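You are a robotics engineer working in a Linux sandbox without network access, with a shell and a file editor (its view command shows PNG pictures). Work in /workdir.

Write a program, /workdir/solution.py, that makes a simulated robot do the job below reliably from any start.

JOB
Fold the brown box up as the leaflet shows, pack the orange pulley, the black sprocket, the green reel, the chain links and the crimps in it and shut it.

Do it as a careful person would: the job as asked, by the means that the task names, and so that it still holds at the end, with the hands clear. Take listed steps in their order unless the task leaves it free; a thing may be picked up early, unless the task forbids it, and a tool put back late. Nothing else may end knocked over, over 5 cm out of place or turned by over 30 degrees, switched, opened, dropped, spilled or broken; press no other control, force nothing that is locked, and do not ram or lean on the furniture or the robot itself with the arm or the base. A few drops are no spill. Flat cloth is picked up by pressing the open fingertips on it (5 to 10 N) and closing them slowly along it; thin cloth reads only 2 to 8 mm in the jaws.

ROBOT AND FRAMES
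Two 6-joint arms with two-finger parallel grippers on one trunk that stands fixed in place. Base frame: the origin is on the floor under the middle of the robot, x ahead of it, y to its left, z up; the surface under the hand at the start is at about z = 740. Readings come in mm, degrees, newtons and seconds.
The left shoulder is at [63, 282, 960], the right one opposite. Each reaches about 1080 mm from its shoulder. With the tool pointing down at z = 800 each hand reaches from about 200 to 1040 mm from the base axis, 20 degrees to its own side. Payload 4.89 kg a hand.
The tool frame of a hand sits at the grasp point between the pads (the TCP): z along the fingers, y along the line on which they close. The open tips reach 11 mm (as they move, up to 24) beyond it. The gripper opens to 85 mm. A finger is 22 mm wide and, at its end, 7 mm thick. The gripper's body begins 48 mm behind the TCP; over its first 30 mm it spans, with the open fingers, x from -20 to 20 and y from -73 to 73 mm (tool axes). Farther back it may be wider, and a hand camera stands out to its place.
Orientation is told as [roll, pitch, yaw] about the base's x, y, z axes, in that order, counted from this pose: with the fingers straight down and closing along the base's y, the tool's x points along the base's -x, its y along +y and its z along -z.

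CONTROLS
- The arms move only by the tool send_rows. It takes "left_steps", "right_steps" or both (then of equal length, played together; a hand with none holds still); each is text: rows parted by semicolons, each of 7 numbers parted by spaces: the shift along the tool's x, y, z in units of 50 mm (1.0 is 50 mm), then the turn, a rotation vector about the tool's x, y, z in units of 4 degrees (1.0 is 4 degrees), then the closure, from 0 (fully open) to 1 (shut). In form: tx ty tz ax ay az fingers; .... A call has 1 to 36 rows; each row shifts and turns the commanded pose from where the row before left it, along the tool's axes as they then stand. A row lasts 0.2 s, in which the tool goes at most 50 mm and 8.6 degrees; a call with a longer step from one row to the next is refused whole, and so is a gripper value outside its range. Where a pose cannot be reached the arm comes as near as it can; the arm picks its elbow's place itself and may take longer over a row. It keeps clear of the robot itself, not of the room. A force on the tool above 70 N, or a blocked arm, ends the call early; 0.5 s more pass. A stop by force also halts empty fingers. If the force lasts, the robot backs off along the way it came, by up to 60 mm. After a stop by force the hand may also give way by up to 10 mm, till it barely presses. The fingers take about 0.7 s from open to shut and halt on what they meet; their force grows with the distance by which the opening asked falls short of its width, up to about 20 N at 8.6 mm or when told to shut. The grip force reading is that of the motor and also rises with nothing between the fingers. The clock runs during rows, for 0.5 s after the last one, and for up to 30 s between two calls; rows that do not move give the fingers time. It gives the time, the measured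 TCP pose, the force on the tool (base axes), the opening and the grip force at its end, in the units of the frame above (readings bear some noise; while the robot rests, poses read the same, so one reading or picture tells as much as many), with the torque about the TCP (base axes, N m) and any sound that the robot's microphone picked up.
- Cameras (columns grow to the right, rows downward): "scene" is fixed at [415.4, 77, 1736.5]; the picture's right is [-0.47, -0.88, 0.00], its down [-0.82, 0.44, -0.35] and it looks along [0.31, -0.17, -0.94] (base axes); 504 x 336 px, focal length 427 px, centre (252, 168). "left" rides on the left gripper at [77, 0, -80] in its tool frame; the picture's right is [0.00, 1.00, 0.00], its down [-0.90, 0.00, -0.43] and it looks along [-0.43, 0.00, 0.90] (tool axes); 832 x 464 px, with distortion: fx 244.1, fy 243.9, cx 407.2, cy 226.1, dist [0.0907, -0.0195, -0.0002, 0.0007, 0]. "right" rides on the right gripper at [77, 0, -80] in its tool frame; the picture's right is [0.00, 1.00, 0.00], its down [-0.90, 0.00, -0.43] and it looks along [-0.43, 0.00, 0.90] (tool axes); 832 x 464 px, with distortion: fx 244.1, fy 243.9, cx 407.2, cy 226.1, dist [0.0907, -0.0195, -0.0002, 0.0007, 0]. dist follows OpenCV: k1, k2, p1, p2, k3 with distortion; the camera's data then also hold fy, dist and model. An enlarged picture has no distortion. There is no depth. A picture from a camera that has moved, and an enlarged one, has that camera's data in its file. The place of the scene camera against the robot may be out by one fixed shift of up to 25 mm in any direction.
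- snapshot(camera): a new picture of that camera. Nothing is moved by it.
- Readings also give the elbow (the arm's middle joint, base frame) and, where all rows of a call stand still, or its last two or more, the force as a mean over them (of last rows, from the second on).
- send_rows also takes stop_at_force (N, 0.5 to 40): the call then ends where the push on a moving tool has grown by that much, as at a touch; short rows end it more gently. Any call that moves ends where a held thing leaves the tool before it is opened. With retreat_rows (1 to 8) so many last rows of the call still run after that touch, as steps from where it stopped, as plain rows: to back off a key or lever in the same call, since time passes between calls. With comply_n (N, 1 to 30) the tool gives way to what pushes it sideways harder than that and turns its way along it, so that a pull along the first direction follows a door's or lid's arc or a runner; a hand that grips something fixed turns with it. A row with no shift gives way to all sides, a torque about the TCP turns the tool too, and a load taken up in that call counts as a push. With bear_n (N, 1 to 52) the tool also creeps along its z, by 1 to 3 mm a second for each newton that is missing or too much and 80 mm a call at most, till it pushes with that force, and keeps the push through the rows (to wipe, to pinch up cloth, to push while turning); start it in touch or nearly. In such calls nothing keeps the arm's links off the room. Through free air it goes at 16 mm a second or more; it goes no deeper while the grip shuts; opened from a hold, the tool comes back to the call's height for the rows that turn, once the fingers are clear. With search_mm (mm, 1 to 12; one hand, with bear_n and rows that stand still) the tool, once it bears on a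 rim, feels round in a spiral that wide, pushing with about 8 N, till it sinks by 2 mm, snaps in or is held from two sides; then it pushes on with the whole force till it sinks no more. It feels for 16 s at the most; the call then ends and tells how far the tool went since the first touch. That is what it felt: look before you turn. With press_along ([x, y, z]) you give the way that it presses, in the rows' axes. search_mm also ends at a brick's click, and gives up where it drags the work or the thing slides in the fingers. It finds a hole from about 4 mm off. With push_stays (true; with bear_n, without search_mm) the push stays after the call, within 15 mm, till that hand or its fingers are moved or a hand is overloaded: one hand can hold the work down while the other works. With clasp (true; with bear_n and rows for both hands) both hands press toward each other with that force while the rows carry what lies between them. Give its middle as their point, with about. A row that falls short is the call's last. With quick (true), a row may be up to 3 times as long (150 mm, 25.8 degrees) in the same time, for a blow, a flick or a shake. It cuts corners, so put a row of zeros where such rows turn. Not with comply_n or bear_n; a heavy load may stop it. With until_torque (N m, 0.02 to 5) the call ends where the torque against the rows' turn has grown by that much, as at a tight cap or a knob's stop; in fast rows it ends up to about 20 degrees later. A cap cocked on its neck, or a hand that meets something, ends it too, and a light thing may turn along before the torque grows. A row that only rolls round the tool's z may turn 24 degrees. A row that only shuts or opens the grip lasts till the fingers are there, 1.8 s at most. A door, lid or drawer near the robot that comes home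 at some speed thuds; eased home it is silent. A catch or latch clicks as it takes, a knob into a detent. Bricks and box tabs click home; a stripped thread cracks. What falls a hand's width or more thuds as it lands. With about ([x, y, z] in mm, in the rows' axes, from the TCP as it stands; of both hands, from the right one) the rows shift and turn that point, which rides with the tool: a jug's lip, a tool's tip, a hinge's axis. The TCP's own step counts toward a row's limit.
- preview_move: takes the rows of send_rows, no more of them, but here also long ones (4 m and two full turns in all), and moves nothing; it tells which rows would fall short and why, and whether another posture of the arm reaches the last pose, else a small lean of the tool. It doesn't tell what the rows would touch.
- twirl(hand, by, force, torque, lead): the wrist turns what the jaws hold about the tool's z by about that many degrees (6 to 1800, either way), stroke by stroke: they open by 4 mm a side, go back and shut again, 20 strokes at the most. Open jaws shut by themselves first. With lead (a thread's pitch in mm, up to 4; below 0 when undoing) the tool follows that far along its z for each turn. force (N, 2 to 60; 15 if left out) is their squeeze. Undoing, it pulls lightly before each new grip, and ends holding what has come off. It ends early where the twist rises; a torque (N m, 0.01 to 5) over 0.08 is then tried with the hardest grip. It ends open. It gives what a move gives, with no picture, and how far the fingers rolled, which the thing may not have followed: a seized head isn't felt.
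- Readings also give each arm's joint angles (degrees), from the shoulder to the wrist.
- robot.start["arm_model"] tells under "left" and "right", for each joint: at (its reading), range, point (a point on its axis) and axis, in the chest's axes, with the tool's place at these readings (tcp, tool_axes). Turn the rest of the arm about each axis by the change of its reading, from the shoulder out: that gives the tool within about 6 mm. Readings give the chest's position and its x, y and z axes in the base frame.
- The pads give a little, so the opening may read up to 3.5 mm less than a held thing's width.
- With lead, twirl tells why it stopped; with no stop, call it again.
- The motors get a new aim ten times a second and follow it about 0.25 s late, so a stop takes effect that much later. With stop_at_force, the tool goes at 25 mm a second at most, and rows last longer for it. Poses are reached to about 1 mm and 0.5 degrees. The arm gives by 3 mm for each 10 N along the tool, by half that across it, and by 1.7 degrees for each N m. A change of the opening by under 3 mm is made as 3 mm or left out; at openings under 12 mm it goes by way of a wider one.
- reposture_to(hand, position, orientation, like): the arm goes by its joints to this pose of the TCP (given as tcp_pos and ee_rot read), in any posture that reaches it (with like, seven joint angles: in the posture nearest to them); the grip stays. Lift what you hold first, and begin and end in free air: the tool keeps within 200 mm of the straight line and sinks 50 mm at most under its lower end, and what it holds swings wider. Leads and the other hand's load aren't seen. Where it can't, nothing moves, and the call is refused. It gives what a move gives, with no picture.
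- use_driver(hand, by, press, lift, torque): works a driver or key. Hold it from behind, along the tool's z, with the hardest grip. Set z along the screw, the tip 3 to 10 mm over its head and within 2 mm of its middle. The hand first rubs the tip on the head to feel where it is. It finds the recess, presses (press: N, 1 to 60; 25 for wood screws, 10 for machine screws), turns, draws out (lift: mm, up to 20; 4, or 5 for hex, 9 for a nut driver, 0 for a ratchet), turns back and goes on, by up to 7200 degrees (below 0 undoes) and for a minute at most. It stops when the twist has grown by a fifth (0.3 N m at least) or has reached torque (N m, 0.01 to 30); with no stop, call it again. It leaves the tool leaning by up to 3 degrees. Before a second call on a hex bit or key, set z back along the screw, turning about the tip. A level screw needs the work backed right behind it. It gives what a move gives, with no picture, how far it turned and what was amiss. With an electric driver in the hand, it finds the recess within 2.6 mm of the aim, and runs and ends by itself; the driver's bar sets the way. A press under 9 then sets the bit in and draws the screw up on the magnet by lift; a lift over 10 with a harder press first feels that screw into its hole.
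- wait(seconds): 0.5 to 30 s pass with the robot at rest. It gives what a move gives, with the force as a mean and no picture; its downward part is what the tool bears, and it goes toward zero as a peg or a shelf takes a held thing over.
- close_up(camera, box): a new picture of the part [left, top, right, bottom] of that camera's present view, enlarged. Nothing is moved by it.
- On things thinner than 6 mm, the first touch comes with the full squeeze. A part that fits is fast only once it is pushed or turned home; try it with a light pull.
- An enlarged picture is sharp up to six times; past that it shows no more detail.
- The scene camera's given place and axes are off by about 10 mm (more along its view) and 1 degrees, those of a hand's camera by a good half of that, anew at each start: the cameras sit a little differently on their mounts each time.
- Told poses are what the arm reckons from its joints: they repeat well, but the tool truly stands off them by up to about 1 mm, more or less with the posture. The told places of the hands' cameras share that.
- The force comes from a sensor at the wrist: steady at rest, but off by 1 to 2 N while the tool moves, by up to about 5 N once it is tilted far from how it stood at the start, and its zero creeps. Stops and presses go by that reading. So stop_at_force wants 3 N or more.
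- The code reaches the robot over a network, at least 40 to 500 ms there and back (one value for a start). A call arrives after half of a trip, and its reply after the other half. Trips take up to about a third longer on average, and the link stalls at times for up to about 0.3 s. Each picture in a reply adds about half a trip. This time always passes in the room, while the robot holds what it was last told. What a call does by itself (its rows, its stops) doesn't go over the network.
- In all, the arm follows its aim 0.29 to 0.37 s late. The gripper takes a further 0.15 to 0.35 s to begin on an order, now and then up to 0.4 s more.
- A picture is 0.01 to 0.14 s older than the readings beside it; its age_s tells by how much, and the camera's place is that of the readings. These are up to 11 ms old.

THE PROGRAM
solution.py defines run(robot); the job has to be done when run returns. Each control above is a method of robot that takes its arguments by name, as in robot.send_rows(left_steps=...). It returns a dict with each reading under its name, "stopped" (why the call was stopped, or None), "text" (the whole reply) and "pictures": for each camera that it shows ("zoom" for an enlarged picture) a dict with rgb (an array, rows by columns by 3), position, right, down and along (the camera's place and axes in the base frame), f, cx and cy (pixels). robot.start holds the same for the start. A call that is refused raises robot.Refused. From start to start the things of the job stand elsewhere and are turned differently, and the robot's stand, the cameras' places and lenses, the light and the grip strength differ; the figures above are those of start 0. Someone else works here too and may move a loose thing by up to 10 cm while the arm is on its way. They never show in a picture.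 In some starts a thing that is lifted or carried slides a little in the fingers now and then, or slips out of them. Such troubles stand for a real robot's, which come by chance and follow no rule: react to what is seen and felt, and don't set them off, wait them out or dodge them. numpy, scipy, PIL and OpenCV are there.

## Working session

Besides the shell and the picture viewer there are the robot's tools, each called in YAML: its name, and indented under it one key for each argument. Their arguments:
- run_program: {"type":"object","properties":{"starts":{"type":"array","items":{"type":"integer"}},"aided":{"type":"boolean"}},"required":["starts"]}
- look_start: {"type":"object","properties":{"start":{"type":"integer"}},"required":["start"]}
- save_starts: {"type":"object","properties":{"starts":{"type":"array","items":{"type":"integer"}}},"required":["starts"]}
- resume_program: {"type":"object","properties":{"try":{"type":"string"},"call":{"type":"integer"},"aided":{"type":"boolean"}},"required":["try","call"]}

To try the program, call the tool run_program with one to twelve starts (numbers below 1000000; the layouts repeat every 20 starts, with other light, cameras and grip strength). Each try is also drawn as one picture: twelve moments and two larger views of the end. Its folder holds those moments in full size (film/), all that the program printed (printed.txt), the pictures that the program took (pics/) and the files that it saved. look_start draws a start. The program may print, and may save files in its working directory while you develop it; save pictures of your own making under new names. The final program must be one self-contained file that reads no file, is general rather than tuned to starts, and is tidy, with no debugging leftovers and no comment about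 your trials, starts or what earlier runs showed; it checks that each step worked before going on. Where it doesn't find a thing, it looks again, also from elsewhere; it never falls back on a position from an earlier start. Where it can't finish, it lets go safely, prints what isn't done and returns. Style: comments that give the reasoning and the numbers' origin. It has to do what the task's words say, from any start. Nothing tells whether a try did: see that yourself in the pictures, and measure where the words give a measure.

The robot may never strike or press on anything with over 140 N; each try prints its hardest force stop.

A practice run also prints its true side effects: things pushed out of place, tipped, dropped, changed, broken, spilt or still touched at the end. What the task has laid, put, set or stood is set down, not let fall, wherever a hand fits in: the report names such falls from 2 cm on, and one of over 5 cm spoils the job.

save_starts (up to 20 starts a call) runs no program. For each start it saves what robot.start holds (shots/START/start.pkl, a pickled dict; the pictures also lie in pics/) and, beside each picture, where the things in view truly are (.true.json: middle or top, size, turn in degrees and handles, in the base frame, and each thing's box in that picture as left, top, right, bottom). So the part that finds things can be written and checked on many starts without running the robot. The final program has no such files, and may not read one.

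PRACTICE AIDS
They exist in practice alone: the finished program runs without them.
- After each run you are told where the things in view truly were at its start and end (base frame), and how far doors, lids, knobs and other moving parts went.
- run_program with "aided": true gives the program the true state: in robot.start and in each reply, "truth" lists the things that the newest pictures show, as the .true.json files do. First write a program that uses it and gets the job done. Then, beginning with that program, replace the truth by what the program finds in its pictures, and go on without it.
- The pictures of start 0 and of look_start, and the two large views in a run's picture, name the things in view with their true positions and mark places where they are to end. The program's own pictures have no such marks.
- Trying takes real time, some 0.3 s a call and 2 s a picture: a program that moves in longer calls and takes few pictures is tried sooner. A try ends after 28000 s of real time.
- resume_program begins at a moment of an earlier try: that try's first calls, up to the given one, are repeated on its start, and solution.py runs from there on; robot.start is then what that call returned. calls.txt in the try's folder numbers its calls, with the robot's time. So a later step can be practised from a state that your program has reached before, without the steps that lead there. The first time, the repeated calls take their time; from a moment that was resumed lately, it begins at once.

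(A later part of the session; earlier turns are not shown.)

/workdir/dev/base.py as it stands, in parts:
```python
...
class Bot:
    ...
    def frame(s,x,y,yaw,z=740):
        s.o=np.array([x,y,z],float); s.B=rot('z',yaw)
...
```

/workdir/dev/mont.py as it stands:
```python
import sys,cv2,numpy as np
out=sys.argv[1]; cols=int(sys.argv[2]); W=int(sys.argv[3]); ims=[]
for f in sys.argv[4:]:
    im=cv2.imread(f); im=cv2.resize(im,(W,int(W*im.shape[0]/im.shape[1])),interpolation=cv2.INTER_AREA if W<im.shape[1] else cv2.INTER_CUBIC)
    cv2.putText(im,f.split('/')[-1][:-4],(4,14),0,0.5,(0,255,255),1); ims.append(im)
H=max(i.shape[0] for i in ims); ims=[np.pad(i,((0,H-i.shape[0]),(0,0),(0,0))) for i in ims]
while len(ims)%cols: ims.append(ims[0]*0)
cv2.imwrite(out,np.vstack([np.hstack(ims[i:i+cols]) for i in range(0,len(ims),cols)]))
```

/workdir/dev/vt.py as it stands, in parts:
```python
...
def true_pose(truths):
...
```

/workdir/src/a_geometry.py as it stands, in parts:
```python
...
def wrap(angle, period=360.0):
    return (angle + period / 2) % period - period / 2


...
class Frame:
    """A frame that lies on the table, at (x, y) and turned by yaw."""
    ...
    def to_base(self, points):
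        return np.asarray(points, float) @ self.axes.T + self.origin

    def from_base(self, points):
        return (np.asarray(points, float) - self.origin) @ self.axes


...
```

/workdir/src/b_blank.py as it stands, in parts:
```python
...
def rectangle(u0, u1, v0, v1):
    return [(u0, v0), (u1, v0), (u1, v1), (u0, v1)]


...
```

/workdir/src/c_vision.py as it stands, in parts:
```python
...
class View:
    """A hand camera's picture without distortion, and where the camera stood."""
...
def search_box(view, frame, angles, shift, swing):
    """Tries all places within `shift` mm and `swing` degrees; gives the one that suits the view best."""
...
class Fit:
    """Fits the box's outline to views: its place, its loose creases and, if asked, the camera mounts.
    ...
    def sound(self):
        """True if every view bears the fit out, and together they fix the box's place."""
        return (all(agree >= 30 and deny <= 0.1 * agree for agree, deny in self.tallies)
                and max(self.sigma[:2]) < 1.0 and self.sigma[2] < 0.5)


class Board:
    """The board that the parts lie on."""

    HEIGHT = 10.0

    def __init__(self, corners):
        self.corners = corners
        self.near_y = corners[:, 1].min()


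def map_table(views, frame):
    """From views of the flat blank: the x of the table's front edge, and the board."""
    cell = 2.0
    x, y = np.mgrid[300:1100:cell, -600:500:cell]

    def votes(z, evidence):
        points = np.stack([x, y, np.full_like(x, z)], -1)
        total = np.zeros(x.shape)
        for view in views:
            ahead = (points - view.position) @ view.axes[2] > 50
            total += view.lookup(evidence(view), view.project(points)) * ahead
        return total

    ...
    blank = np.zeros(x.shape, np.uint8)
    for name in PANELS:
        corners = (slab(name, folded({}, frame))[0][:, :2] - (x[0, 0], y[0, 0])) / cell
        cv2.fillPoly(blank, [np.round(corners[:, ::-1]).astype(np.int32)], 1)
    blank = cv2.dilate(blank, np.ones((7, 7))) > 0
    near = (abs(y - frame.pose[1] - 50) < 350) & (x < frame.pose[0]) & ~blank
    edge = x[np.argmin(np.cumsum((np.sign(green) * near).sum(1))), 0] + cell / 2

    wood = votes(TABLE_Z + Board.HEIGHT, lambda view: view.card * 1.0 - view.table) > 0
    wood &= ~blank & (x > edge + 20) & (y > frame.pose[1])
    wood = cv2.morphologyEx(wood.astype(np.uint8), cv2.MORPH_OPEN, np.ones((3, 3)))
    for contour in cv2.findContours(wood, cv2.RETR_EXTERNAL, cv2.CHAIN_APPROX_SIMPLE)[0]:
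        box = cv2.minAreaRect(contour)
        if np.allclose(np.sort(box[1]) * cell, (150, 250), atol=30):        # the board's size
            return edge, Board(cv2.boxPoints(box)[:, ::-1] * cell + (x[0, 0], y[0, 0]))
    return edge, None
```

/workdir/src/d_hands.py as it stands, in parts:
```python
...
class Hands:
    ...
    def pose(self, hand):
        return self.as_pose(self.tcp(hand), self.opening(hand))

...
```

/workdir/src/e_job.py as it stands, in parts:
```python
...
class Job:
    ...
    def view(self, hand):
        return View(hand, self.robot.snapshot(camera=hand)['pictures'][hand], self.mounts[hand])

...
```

```bash
cd /workdir; cat dev/chk.py dev/kin.py; cat dev/base.py
```

```text
import sys; sys.path.insert(0,'/workdir/dev')
from kin import *
exec(open('/workdir/dev/base.py').read()); exec(open('/workdir/dev/model.py').read()); exec(open('/workdir/dev/prim.py').read())
def surf(ang,names):
    out=[]
    for n in names:
        p=np.array(PANELS[n][3],float); g=np.mgrid[p[:,0].min():p[:,0].max()+1:3,p[:,1].min():p[:,1].max()+1:3].reshape(2,-1).T
        g=g[[cv2.pointPolygonTest(p.astype(np.float32),tuple(map(float,x)),True)>-0.5 for x in g]]
        R,t=placed(n,ang); out.append(np.c_[g,np.full(len(g),1.5)]@R.T+t)
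    return np.vstack(out)
def hc(tip,R,w): return cloud(np.array(tip,float)-R[:,2]*tip_z(w),R,w)
def dist(A,B): return cKDTree(A).query(B)[0].min()
q0={h:np.array(S0[h+'_joint angles'])[J] for h in ARM}
O=np.array([730,-167,740.])
def arm(h,tip,R,w,O=O):
    p=O+tip-R[:,2]*tip_z(w); q=q0[h].copy()
    for f in np.linspace(0,1,6):
        Ri=R0@Rot.from_rotvec(f*Rot.from_matrix(R0.T@R).as_rotvec()).as_matrix(); q,e=ARM[h].ik(p,Ri,q)
    return (q,p,R,w),e
import numpy as np, pickle
from scipy.spatial.transform import Rotation as Rot
from scipy.spatial import cKDTree
S0=pickle.load(open('/workdir/shots/0/start.pkl','rb'))
CH=np.array([0,0,960.])
J=[0,1,3,4,5,6]
def rodr(a,t):
    K=np.array([[0,-a[2],a[1]],[a[2],0,-a[0]],[-a[1],a[0],0]])
    return np.eye(3)+np.sin(t)*K+(1-np.cos(t))*K@K
class Arm:
    def __init__(s,h):
        m=S0['arm_model'][h]
        s.at=np.array(m['at'])[J]; s.rng=np.array(m['range'])[J]
        s.pt=np.array(m['point'])[J]+CH; s.ax=np.array(m['axis'])[J]; s.ax/=np.linalg.norm(s.ax,axis=1)[:,None]
        s.tcp=np.array(m['tcp'])+CH; s.R=Rot.from_matrix(np.array(m['tool_axes']).T).as_matrix()
    def fk(s,q):
        R=np.eye(3); t=np.zeros(3); P=[];A=[]
        for i in range(6):
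            p=R@s.pt[i]+t; a=R@s.ax[i]; P.append(p); A.append(a)
            Q=rodr(a,np.radians(q[i]-s.at[i])); R=Q@R; t=Q@(t-p)+p
        return R@s.tcp+t,R@s.R,np.array(P),np.array(A)
    def ik(s,p,R,q):
        q=np.array(q,float)
        for it in range(60):
            x,Q,P,A=s.fk(q)
            e=np.r_[p-x,200*Rot.from_matrix(R@Q.T).as_rotvec()]
            if np.abs(e).max()<0.05: break
            Jm=np.vstack([np.cross(A,x-P).T,200*A.T])
            d=np.degrees(Jm.T@np.linalg.solve(Jm@Jm.T+25*np.eye(6),e))
            d*=min(1,10/np.abs(d).max())
            q=np.clip(q+d,s.rng[:,0],s.rng[:,1])
        return q,np.abs(e).max()
    def capsules(s,q):
        x,R,P,A=s.fk(q)
        sh=P[1]; el=P[2]; n=A[1]*np.sign((sh-P[0])@A[1])
        el0=el-n*((el-P[0])@n); el_u=el0+n*138; el_f=el0+n*7
        w1=P[3]; w2=P[4]; w3=P[5]
        return [(sh,el_u,58),(el_u,el_f,62),(el_f,w1,45),(w1-n*20,w2,45),(w2+(w2-w3)*0.2,w3,45),(w3-R[:,2]*20,w3+R[:,2]*50,42)]
ARM={h:Arm(h) for h in('left','right')}
def tip_z(w): return 11+np.sqrt(57.5**2-(37-(85.4-w)/2)**2)-44
def boxpts(lo,hi,d=5):
    g=[np.linspace(a,b,max(2,int(np.ceil(abs(b-a)/d))+1)) for a,b in zip(lo,hi)]
    G=np.stack(np.meshgrid(*g,indexing='ij'),-1); m=np.ones(G.shape[:3],bool); m[1:-1,1:-1,1:-1]=False
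    return G[m]
def bar(a,b,hx,r,d=5):
    a=np.array(a,float);b=np.array(b,float);L=np.linalg.norm(b-a);e=(b-a)/L;n=np.array([-e[1],e[0]])
    p=boxpts([-hx,-r*0.7,-r],[hx,L+r*0.7,r],d); yz=a+p[:,1:2]*e+p[:,2:3]*n
    return np.c_[p[:,0],yz]
_c={}
def hand(w):
    k=int(round(w))
    if k in _c: return _c[k]
    w=k; t=tip_z(w); y=w/2
    f=[boxpts([-11,y,t-37.5],[11,y+7.5,t],3),boxpts([-7,y+7,t-45],[7,y+13,t-6],4)]
    j=np.array([y+7.5,t-44.5]); base=np.array([13.2,-77.6]); j2=j+[18,-6.5]; drv=np.array([30.6,-83.6]); cp=drv+(j-base)/57.5@np.array([[0.545,-0.838],[0.838,0.545]])*38*np.array([1,1])
    cp=np.array([57+ (w/85)*11,-68-(w/85)*22])
    f+=[bar(j,j2,13.5,6),bar(base,j,19.5,6),bar(j2,cp,13.5,6),bar(drv,cp,7,6)]
    f=np.vstack(f); P=[f,f*[1,-1,1],boxpts([-17,-22,-85],[17,22,-48]),boxpts([-17,-40,-95],[17,40,-68])]
    a=np.linspace(0,2*np.pi,40,endpoint=False)
    for z in np.arange(-95,-200,-6.): P.append(np.c_[38*np.cos(a),38*np.sin(a),a*0+z])
    P.append(boxpts([-54,-18,-128],[-27,18,-85]))
    c=boxpts([-22,-22,-26],[22,22,0]); Rc=rodr(np.array([0,1.,0]),np.radians(-25.5)); P.append(c@Rc.T+[77,0,-80])
    P.append(np.linspace([35,0,-125],[80,0,-98],12))
    _c[k]=np.vstack(P); return _c[k]
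def segdist(P,a,b):
    d=b-a; t=np.clip((P-a)@d/(d@d),0,1); return np.linalg.norm(P-a-t[:,None]*d,axis=1)
def cloud(p,R,w): return hand(w)@R.T+p
def clearance(L,Rr):
    "each: (q,p,R,w) -> hand-hand, arm-involving distance"
    A=cloud(*L[1:]); B=cloud(*Rr[1:])
    hh=cKDTree(A[::2]).query(B[::2])[0].min()
    ca=ARM['left'].capsules(L[0]); cb=ARM['right'].capsules(Rr[0]); aa=1e9
    for a,b,r in ca[2:]:
        aa=min(aa,segdist(B[::3],a,b).min()-r)
        for c,d,r2 in cb[2:]: aa=min(aa,segdist(np.linspace(c,d,12),a,b).min()-r-r2)
    for a,b,r in cb[2:]: aa=min(aa,segdist(A[::3],a,b).min()-r)
    return hh,aa
import numpy as np, cv2, pickle, re
from scipy.spatial.transform import Rotation as Rot
np.set_printoptions(precision=1,suppress=True,linewidth=200)
R0=np.diag([-1.,1.,-1.])
def rpy(r,p,y): return Rot.from_euler('xyz',[r,p,y],degrees=True).as_matrix()@R0
def rot(ax,a): return Rot.from_euler(ax,a,degrees=True).as_matrix()
def tip_z(w): return 11+np.sqrt(57.5**2-(37-(85.4-w)/2)**2)-44
def tool(az,lean,spin):
    "body leans toward azimuth az by lean; spin = yaw of the upright tool"
    a=np.radians(az); ax=np.array([-np.sin(a),np.cos(a),0])
    return Rot.from_rotvec(ax*np.radians(lean)).as_matrix()@rot('z',spin)@R0
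H=('left','right')
class Bot:
    """poses are those of the finger tips' middle (TCP + tip_z)"""
    def __init__(s,robot):
        s.r=robot; s.last=robot.start
        s.cmd={h:s.tcp(h) for h in H}
        s.w={h:(0 if s.last[h+'_width']<1 else min(85,s.last[h+'_width'])) for h in H}
        s.B=np.eye(3); s.o=np.zeros(3)
    def tcp(s,h): return np.array(s.last[h+'_tcp_pos'],float), rpy(*s.last[h+'_ee_rot'])
    def tip(s,h,cmd=False):
        p,R=s.cmd[h] if cmd else s.tcp(h)
        w=s.w[h] if cmd else s.last[h+'_width']
        return s.B.T@(p+R[:,2]*tip_z(w)-s.o), s.B.T@R
    def F(s,h): return s.B.T@np.array(s.last.get(h+'_mean force',s.last[h+'_wrist_force']))
    def frame(s,x,y,yaw,z=740):
        s.o=np.array([x,y,z],float); s.B=rot('z',yaw)
    def move(s,step=45,turn=8,**kw):
        paths={h:kw.pop(h) for h in H if h in kw}
        for h in paths:
            if isinstance(paths[h],tuple): paths[h]=[paths[h]]
        N=max(len(p) for p in paths.values())
        cur={h:s.tip(h,True)+(s.w[h],) for h in paths}
        seq={h:[] for h in paths}
        for k in range(N):
            tg={}; n=1
            for h,p in paths.items():
                t=p[min(k,len(p)-1)]; t=tuple(t)+(None,)*(3-len(t))
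                tg[h]=tuple(c if v is None else np.array(v,float) for c,v in zip(cur[h],t))
                a=np.degrees(Rot.from_matrix(cur[h][1].T@tg[h][1]).magnitude())
                n=max(n,int(np.ceil(max(np.linalg.norm(tg[h][0]-cur[h][0])/step,a/turn)-1e-6)))
            for h in paths:
                p,R,w=cur[h]; q,Q,v=tg[h]; rv=Rot.from_matrix(R.T@Q).as_rotvec()
                for i in range(1,n+1):
                    f=i/n; Ri=s.B@R@Rot.from_rotvec(rv*f).as_matrix(); wi=float(w+(v-w)*f)
                    seq[h].append((s.o+s.B@(p+(q-p)*f)-Ri[:,2]*tip_z(wi),Ri,wi))
                cur[h]=tg[h]
        i=0; n=len(next(iter(seq.values())))
        while i<n:
            args={}
            for h in seq:
                p,R=s.cmd[h]; rows=[]
                for q,Q,w in seq[h][i:i+36]:
                    rows.append(list(R.T@(q-p)/50)+list(np.degrees(Rot.from_matrix(R.T@Q).as_rotvec())/4)+[np.clip(1-w/85,0,1)]); p,R=q,Q
                s.cmd[h]=(p,R); s.w[h]=w
                args[h+'_steps']=';'.join(' '.join('%.5f'%v for v in r) for r in rows)
            s.last=s.r.send_rows(**args,**kw)
            s.note(); st=s.last['stopped']
            if st:
                k=i+int(re.search(r'row (\d+)',st).group(1))-1
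                for h in seq: s.cmd[h]=s.tcp(h); s.w[h]=seq[h][k][2]
                if 'left the tool' in st: i=max(i+1,k) if k<n-1 or k>i else n; print('(left tool)'); continue
                if 'stop_at_force' not in kw: print('STOP',st)
                return st
            i+=36
        return None
    def note(s):
        for l in s.last['text'].split('\n'):
            if l and not l.startswith(('stopped in row','time','left_','right_','chest','left joints','right joints','stops so','truth')): print('   >',l[:250])
    def wait(s,t=0.5): s.last=s.r.wait(seconds=t); s.note()
    def show(s,tag,hs=H):
        print(tag,'t=%.0f'%s.last['time'],*['%s tip %s cmd %s F %s w %.1f'%(h[0],s.tip(h)[0],s.tip(h,True)[0],s.F(h),s.last[h+'_width']) for h in hs])
    def angles(s,cams=('scene',),tag=''):
        T={}
        for c in cams:
            r=s.r.snapshot(camera=c)
            for t in r.get('truth',[]): T[t['name']]=t
        A={k[10:].replace('right','R').replace('left','L'):int(round(t['now'])) for k,t in sorted(T.items()) if 'now' in t}
        A.update({'box':(*map(int,t['centre']),int(t['yaw']%360-180),t['tilt']) for k,t in T.items() if k=='brown box'})
        old=s.__dict__.setdefault('seen',{}); print('  ',tag,' '.join('%s=%s'%(k,v) for k,v in A.items() if old.get(k,0)!=v)); old.update(A)
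        return T
    def hold(s,h,n,rows=6):
        R=s.cmd[h][1]; g=np.clip(1-s.w[h]/85,0,1)
        s.last=s.r.send_rows(**{h+'_steps':';'.join(['0 0 0 0 0 0 %.4f'%g]*rows)},bear_n=n,push_stays=True,press_along=[float(v) for v in R.T@[0,0,-1]]); s.note()
```

View /workdir/start0/pics/000_scene.png

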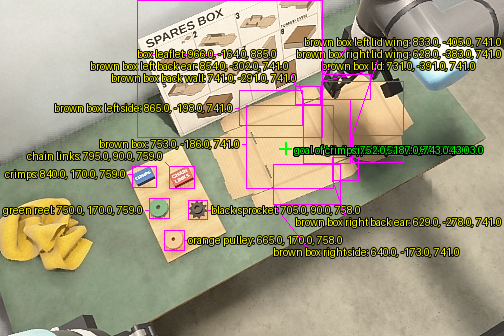

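```bash
cd /workdir; ls pics | head -100; ls runs/002_start0 runs/002_start0/pics; ls runs/034_start102 runs/034_start102/pics; cat dev/exp.py
```

```text
all_scene.png
leaf.png
m.png
o1.png
o2.png
runs/002_start0:
calls.txt
film
film.png
pics
printed.txt
solution.py

runs/002_start0/pics:
000_left.json
000_left.png
000_right.json
000_right.png
000_scene.json
000_scene.png
002_right.json
002_right.png
003_zoom.json
003_zoom.png
004_zoom.json
004_zoom.png
005_zoom.json
005_zoom.png
006_zoom.json
006_zoom.png
008_right.json
008_right.png
011_right.json
011_right.png
013_right.json
013_right.png
runs/034_start102:
calls.txt
film
film.png
log.pkl
pics
printed.txt
solution.py

runs/034_start102/pics:
000_left.json
000_left.png
000_right.json
000_right.png
000_scene.json
000_scene.png
003_right.json
003_right.png
006_left.json
006_left.png
007_scene.json
007_scene.png
008_right.json
008_right.png
011_right.json
011_right.png
015_right.json
015_right.png
019_right.json
019_right.png
023_right.json
023_right.png
028_left.json
028_left.png
032_left.json
032_left.png
036_left.json
036_left.png
040_left.json
040_left.png
def run(robot):
    b=Bot(robot); log=[]
    def shot(h,tag):
        b.wait(0.5); r=robot.snapshot(camera=h); log.append(dict(tag=tag,hand=h,pic=r['pictures'][h] if 'pictures' in r and r['pictures'] else None,truth=r['truth'],tcp=b.tcp(h))); return r
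    b.frame(0,0,0)
    b.move(right=([640,-230,290],tool(0,0,0),85),left=([560,260,290],tool(0,0,0),85))
    shot('right','survey'); shot('left','survey')
    locate(b,('scene','right'))
    for p,R in (((-10,-68,210),tool(0,0,0)),((0,-140,190),tool(0,0,80)),((0,-40,190),tool(0,0,-80)),((-30,-100,120),tool(180,25,0))):
        b.move(right=(p,R,85),turn=8.5); shot('right','cal')
    b.move(right=((-120,-270,220),tool(0,0,0),85))
    for p,R in (((-70,90,210),tool(135,15,0)),((-50,90,190),tool(135,15,-70)),((-50,60,190),tool(100,30,60)),((-50,110,120),tool(170,25,0))):
        b.move(left=(p,R,85),turn=8.5); shot('left','cal')
    pickle.dump(log,open('log.pkl','wb'))
    print(' '*1500)
```

View /workdir/pics/leaf.png

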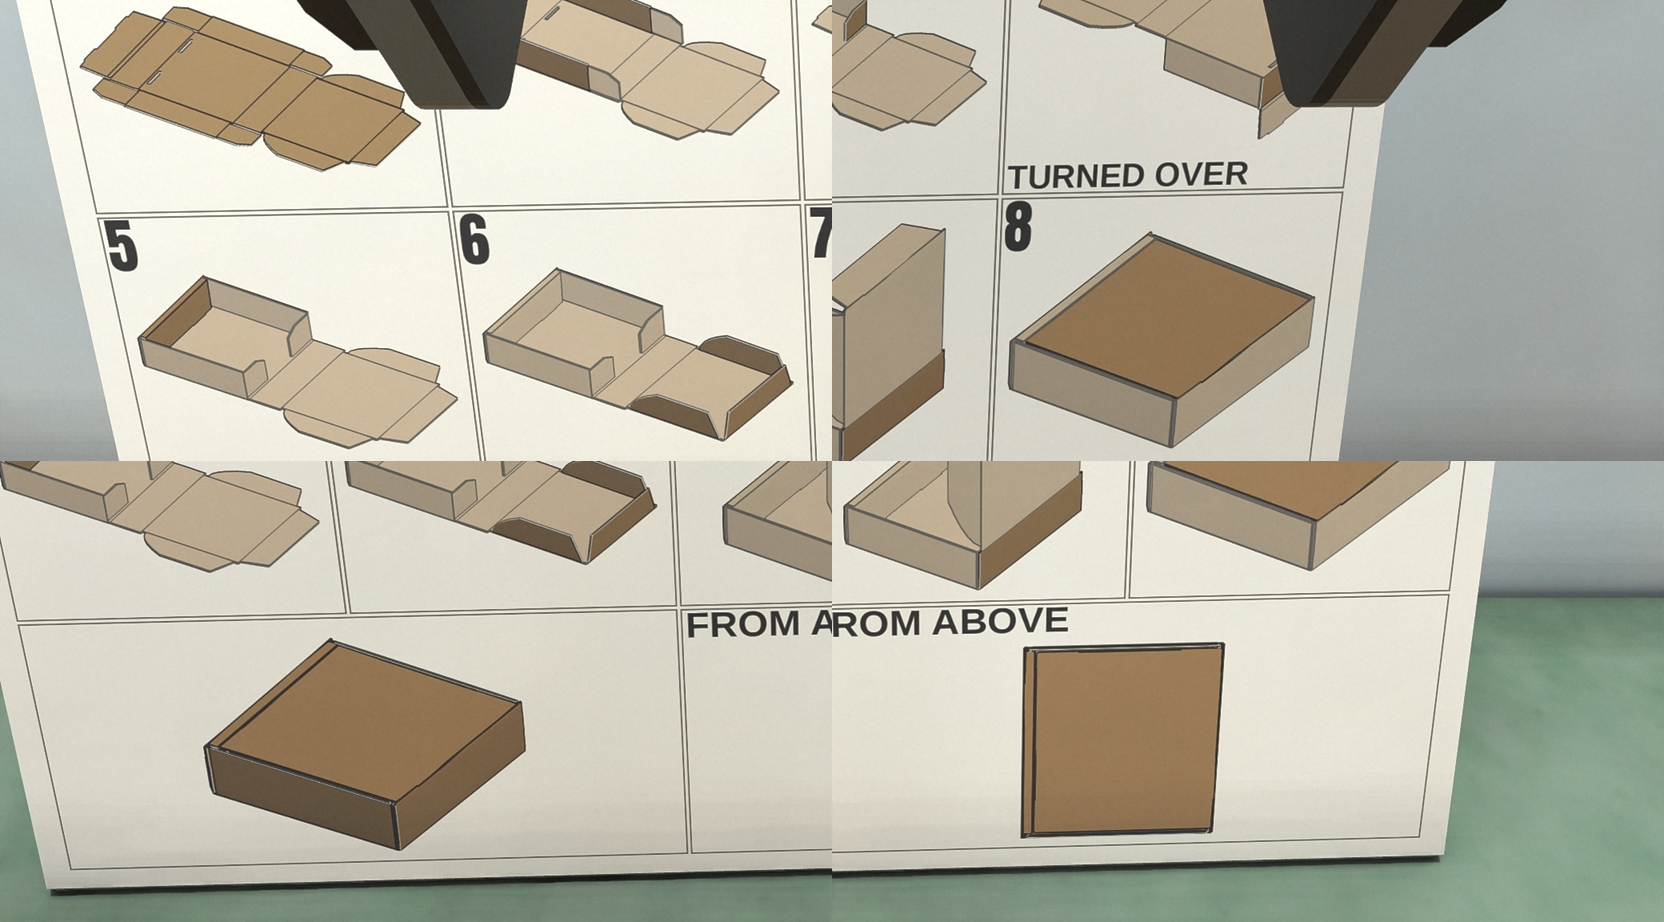

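```bash
cd /workdir; python3 dev/mont.py pics/m.png 2 832 runs/034_start102/pics/003_right.png runs/034_start102/pics/006_left.png runs/034_start102/pics/028_left.png runs/034_start102/pics/032_left.png runs/034_start102/pics/036_left.png runs/034_start102/pics/040_left.png
```

```text
(no output)
```

View /workdir/pics/m.png

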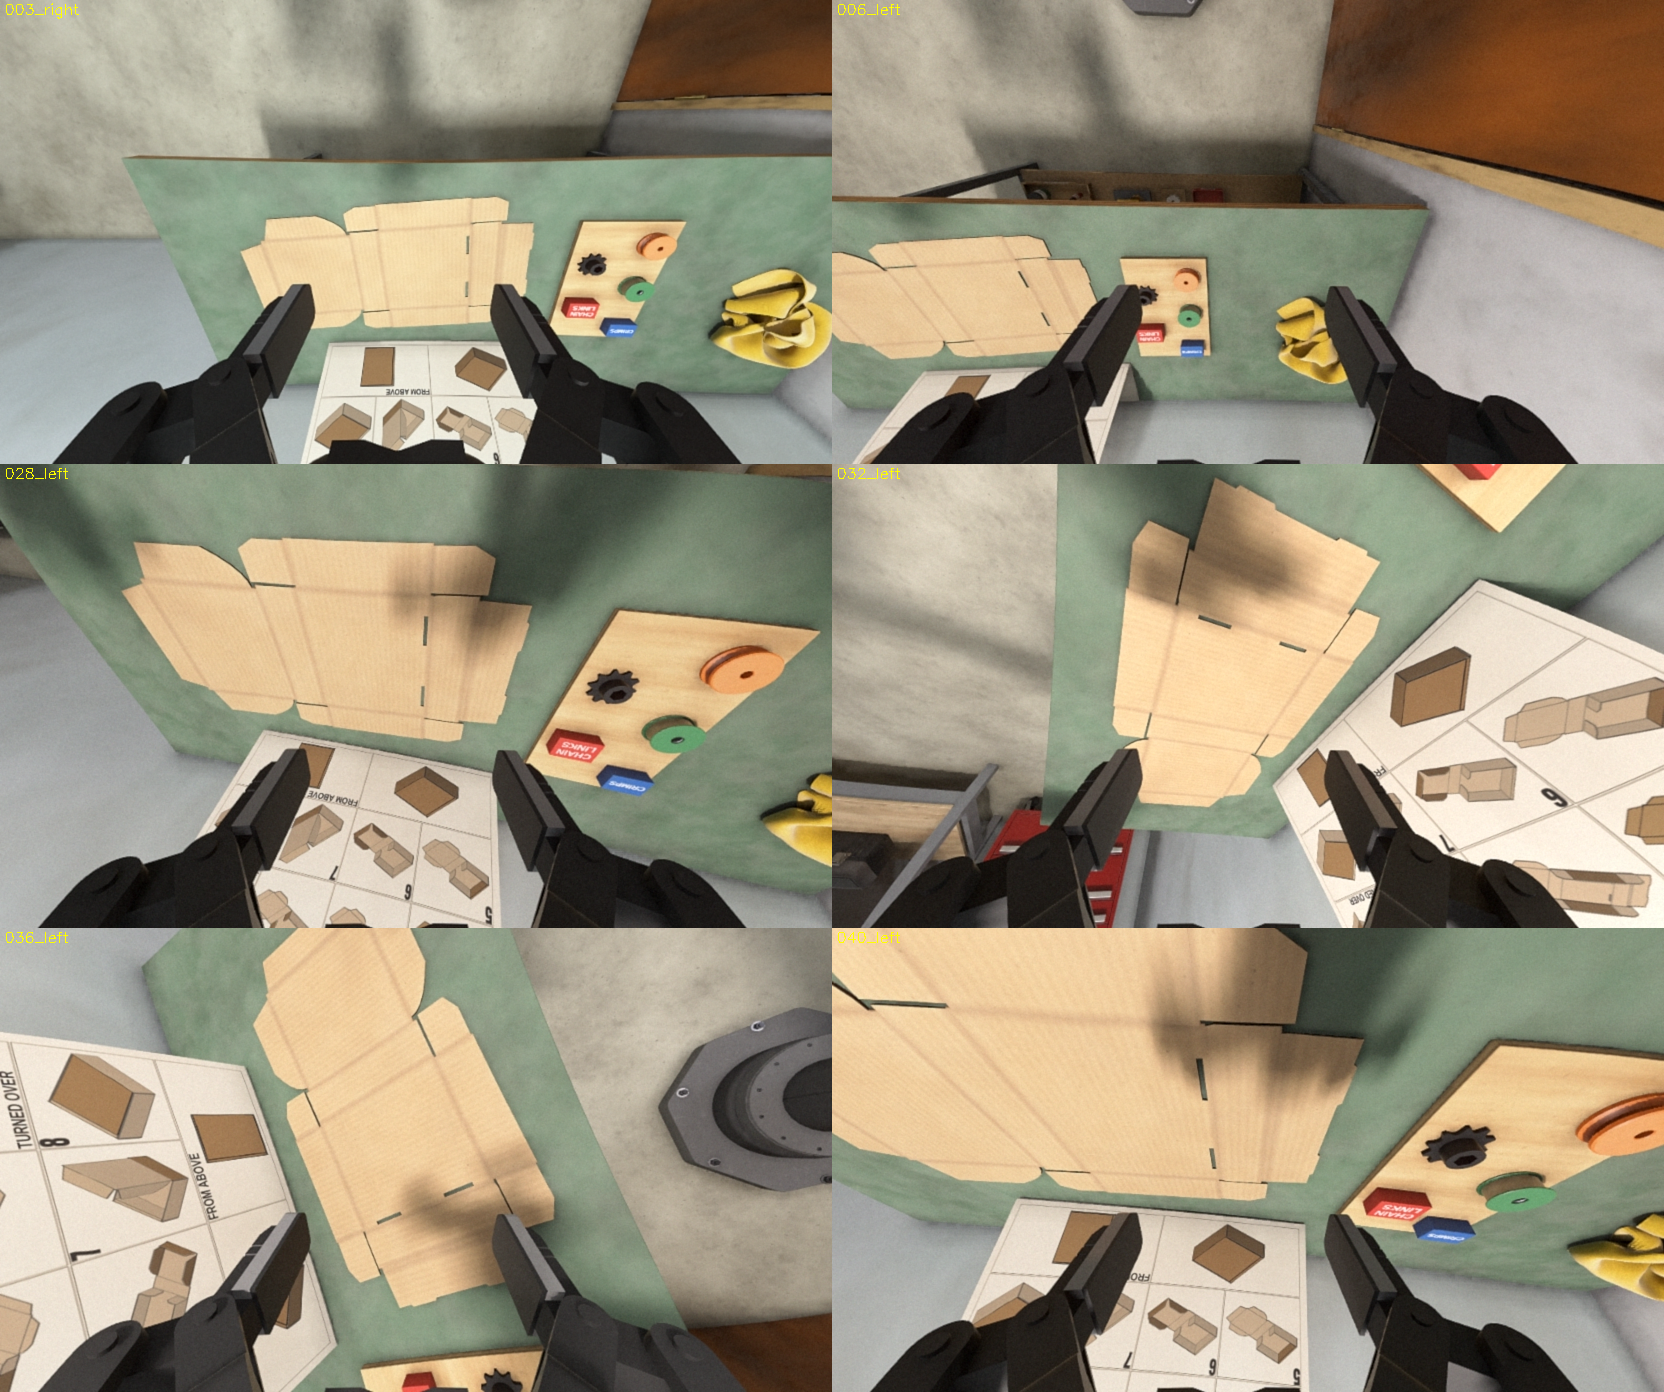

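```bash
cd /workdir; cat runs/*/printed.txt | grep -E '^   >|STOP' | sed 's/[0-9.-]\+/N/g' | cut -c1-220 | sort | uniq -c | sort -rn | head -30; head -5 runs/033_start2/calls.txt; tail -3 runs/033_start2/calls.txt; python3 - <<'E'
import pickle
L=pickle.load(open('/workdir/runs/034_start102/log.pkl','rb'))
print([l['tag']+l['hand'] for l in L]); 
for t in L[6]['truth']: print(t)
print({k:v for k,v in L[0]['pic'].items() if k!='rgb'})
E
```

```text
      7    > stopped in row N (right hand): the force on the tool changed by as much as was asked; the commanded pose now lies on the row's line, as far along as the tool got
      5    > stopped in row N (left hand): the force on the tool changed by as much as was asked; the commanded pose now lies on the row's line, as far along as the tool got
      1 STOP stopped in row N (left hand): the held thing left the tool; the commanded pose is now the measured one
      1 STOP stopped in row N (left hand): the force on the tool passed its limit at N N (the readings are from after the stop); the commanded pose is now the measured one
      1    > heard: click, click
1 0.2 s snapshot
2 0.6 s snapshot
3 1.0 s snapshot
4 3.7 s send_rows
5 5.5 s send_rows
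345 656.2 s snapshot
346 656.6 s snapshot
347 657.0 s snapshot
['surveyright', 'surveyleft', 'calright', 'calright', 'calright', 'calright', 'calleft', 'calleft', 'calleft', 'calleft']
{'name': 'brown box', 'centre': [828.0, -193.0, 741.0], 'size': [178.0, 163.0, 3.0], 'yaw': -176.0, 'tilt': 0, 'foot_top_z': [740.0, 743.0]}
{'name': 'orange pulley', 'centre': [765.0, 170.0, 758.0], 'size': [44.0, 43.0, 16.0], 'yaw': -90.0, 'tilt': 0, 'foot_top_z': [750.0, 766.0]}
{'name': 'brown box inside', 'top': [828.0, -194.0, 743.0], 'size': [151.0, 126.0], 'yaw': -176.0}
{'name': 'black sprocket', 'centre': [805.0, 90.0, 758.0], 'size': [39.0, 45.0, 17.0], 'yaw': -90.0, 'tilt': 0, 'foot_top_z': [750.0, 767.0]}
{'name': 'green reel', 'centre': [850.0, 170.0, 759.0], 'size': [44.0, 44.0, 18.0], 'yaw': -90.0, 'tilt': 0, 'foot_top_z': [750.0, 768.0]}
{'name': 'chain links', 'centre': [895.0, 90.0, 759.0], 'size': [50.0, 34.0, 18.0], 'yaw': -90.0, 'tilt': 0, 'foot_top_z': [750.0, 768.0]}
{'name': 'crimps', 'centre': [940.0, 170.0, 759.0], 'size': [46.0, 30.0, 18.0], 'yaw': -90.0, 'tilt': 0, 'foot_top_z': [750.0, 768.0]}
{'name': 'brown box right front ear', 'centre': [707.0, -94.0, 741.0], 'handles': [[709.0, -71.0, 741.0]], 'moves': 'turns', 'axis': [1.0, 0.08, 0.0], 'pivot': [708.0, -123.0, 741.0], 'now': -0.0, 'shut_open': [90.0, 0.0]}
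{'name': 'brown box front wall', 'centre': [820.0, -87.0, 741.0], 'moves': 'turns', 'axis': [1.0, 0.08, 0.0], 'pivot': [821.0, -111.0, 741.0], 'now': -0.0, 'shut_open': [90.0, 0.0]}
{'name': 'brown box wall top', 'centre': [817.0, -60.0, 741.0], 'moves': 'turns', 'axis': [1.0, 0.08, 0.0], 'pivot': [818.0, -63.0, 741.0], 'now': -0.0, 'shut_open': [90.0, 0.0]}
{'name': 'brown box right lid wing', 'centre': [742.0, -409.0, 741.0], 'handles': [[729.0, -421.0, 741.0]], 'moves': 'turns', 'axis': [-0.08, 1.0, 0.0], 'pivot': [760.0, -405.0, 741.0], 'now': 0.0, 'shut_open': [90.0, 0.0]}
{'name': 'brown box right side', 'centre': [715.0, -201.0, 741.0], 'moves': 'turns', 'axis': [-0.08, 1.0, 0.0], 'pivot': [739.0, -200.0, 741.0], 'now': 0.0, 'shut_open': [90.0, 0.0]}
{'name': 'brown box inner wall', 'centre': [815.0, -33.0, 741.0], 'handles': [[814.0, -17.0, 741.0]], 'moves': 'turns', 'axis': [1.0, 0.08, 0.0], 'pivot': [817.0, -57.0, 741.0], 'now': 0.0, 'shut_open': [90.0, 0.0]}
{'name': 'brown box lid flap', 'centre': [851.0, -494.0, 741.0], 'handles': [[852.0, -506.0, 741.0]], 'moves': 'turns', 'axis': [-1.0, -0.08, 0.0], 'pivot': [850.0, -474.0, 741.0], 'now': 0.0, 'shut_open': [90.0, 0.0]}
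{'name': 'brown box lid', 'centre': [844.0, -398.0, 741.0], 'moves': 'turns', 'axis': [-1.0, -0.08, 0.0], 'pivot': [838.0, -322.0, 741.0], 'now': 0.0, 'shut_open': [90.0, 0.0]}
{'name': 'brown box right back ear', 'centre': [723.0, -306.0, 741.0], 'handles': [[729.0, -326.0, 741.0]], 'moves': 'turns', 'axis': [-1.0, -0.08, 0.0], 'pivot': [721.0, -279.0, 741.0], 'now': 0.0, 'shut_open': [90.0, 0.0]}
{'position': array([ 562.9, -230.6, 1120.3]), 'right': array([6.e-04, 1.e+00, 4.e-04]), 'down': array([ 9.026e-01, -7.000e-04,  4.305e-01]), 'along': array([ 4.305e-01,  1.000e-04, -9.026e-01]), 'f': 244.1, 'cx': 407.2, 'cy': 226.1, 'fy': 243.9, 'dist': array([ 0.0907, -0.0195, -0.0002,  0.0007,  0.    ]), 'model': 'radial', 'age_s': 0.037}
```

```bash
cd /workdir; python3 - <<'E'
import re
s=open('src/c_vision.py').read()
old=s[s.index("    wood = votes("):]
new='''    # The board has the card's colour; the duster is far more yellow.
    wood = votes(TABLE_Z + Board.HEIGHT, lambda view: (view.card & (view.yellow < 0.6)) * 1.0 - view.table) > 0
    wood &= ~blank & (x > edge + 20) & (y > frame.pose[1])
    wood = cv2.morphologyEx(wood.astype(np.uint8), cv2.MORPH_OPEN, np.ones((3, 3)))
    for contour in cv2.findContours(wood, cv2.RETR_EXTERNAL, cv2.CHAIN_APPROX_SIMPLE)[0]:
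        (column, row), size, angle = cv2.minAreaRect(contour)
        if np.allclose(np.sort(size) * cell, np.sort(Board.SIZE), atol=30):
            yaw = wrap(-angle + 90 * (size[0] > size[1]), 180)
            return edge, Board(Frame(x[0, 0] + row * cell, y[0, 0] + column * cell, yaw))
    return edge, None
'''
s=s.replace(old,new)
old=s[s.index("class Board:"):s.index("def map_table")]
new='''class Board:
    """The board that the parts lie on."""

    SIZE, HEIGHT = np.array([250.0, 150.0]), 10.0

    def __init__(self, frame):
        self.frame = frame
        length, width = self.SIZE / 2
        self.corners = frame.to_base([(u, v, self.HEIGHT) for u, v in rectangle(-length, length, -width, width)])
        self.near_y = self.corners[:, 1].min()

    def carries(self, point):
        return bool((abs(self.frame.from_base(point)[:2]) < self.SIZE / 2).all())


'''
s=s.replace(old,new)
open('src/c_vision.py','w').write(s)
E
cat > dev/t1.py <<'E'
exec(open('/workdir/dev/vt.py').read())
for n in (102,107,110,113,114,120):
    L=pickle.load(open(f'/workdir/runs/034_start{n}/log.pkl','rb'))
    tp,_=true_pose([t for l in L for t in l['truth']])
    mounts={LEFT:np.zeros(6),RIGHT:np.zeros(6)}
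    views=[View(l['hand'],l['pic'],mounts[l['hand']]) for l in L if not(l['tag']=='survey' and l['hand']=='left')]
    fr=Fit([views[0]],search_box(views[0],Frame(700,-170,0),{},220,45),{},{}).frame
    fit=Fit(views,fr,{},{},mounts)
    t0=time.time(); e,b=map_table(views,fit.frame)
    print(n,fit.sound(),fit.frame.pose-tp,e,b and b.frame.pose,b and b.near_y,time.time()-t0)
E
python3 dev/t1.py
```

```text
102 True [ 0.44  0.73 -0.14] 631.0 [849. 130.   0.] 55.0 0.25098586082458496
107 True [ 0.8  -0.21 -0.24] 431.0 [652. 180.   0.] 105.0 0.18392205238342285
110 True [ 0.16 -0.43 -0.17] 531.0 [751. 130.   0.] 55.0 0.18545746803283691
113 True [-1.46  0.3   0.14] 479.0 [698.71 130.89  -0.64] 54.507915872529864 0.1913743019104004
114 True [-0.19 -0.26 -0.02] 531.0 [751. 227.   0.] 152.0 0.1717517375946045
120 True [-0.04  0.05  0.02] 531.0 [748.89 130.93  -0.64] 54.550457376436114 0.1728835105895996
```

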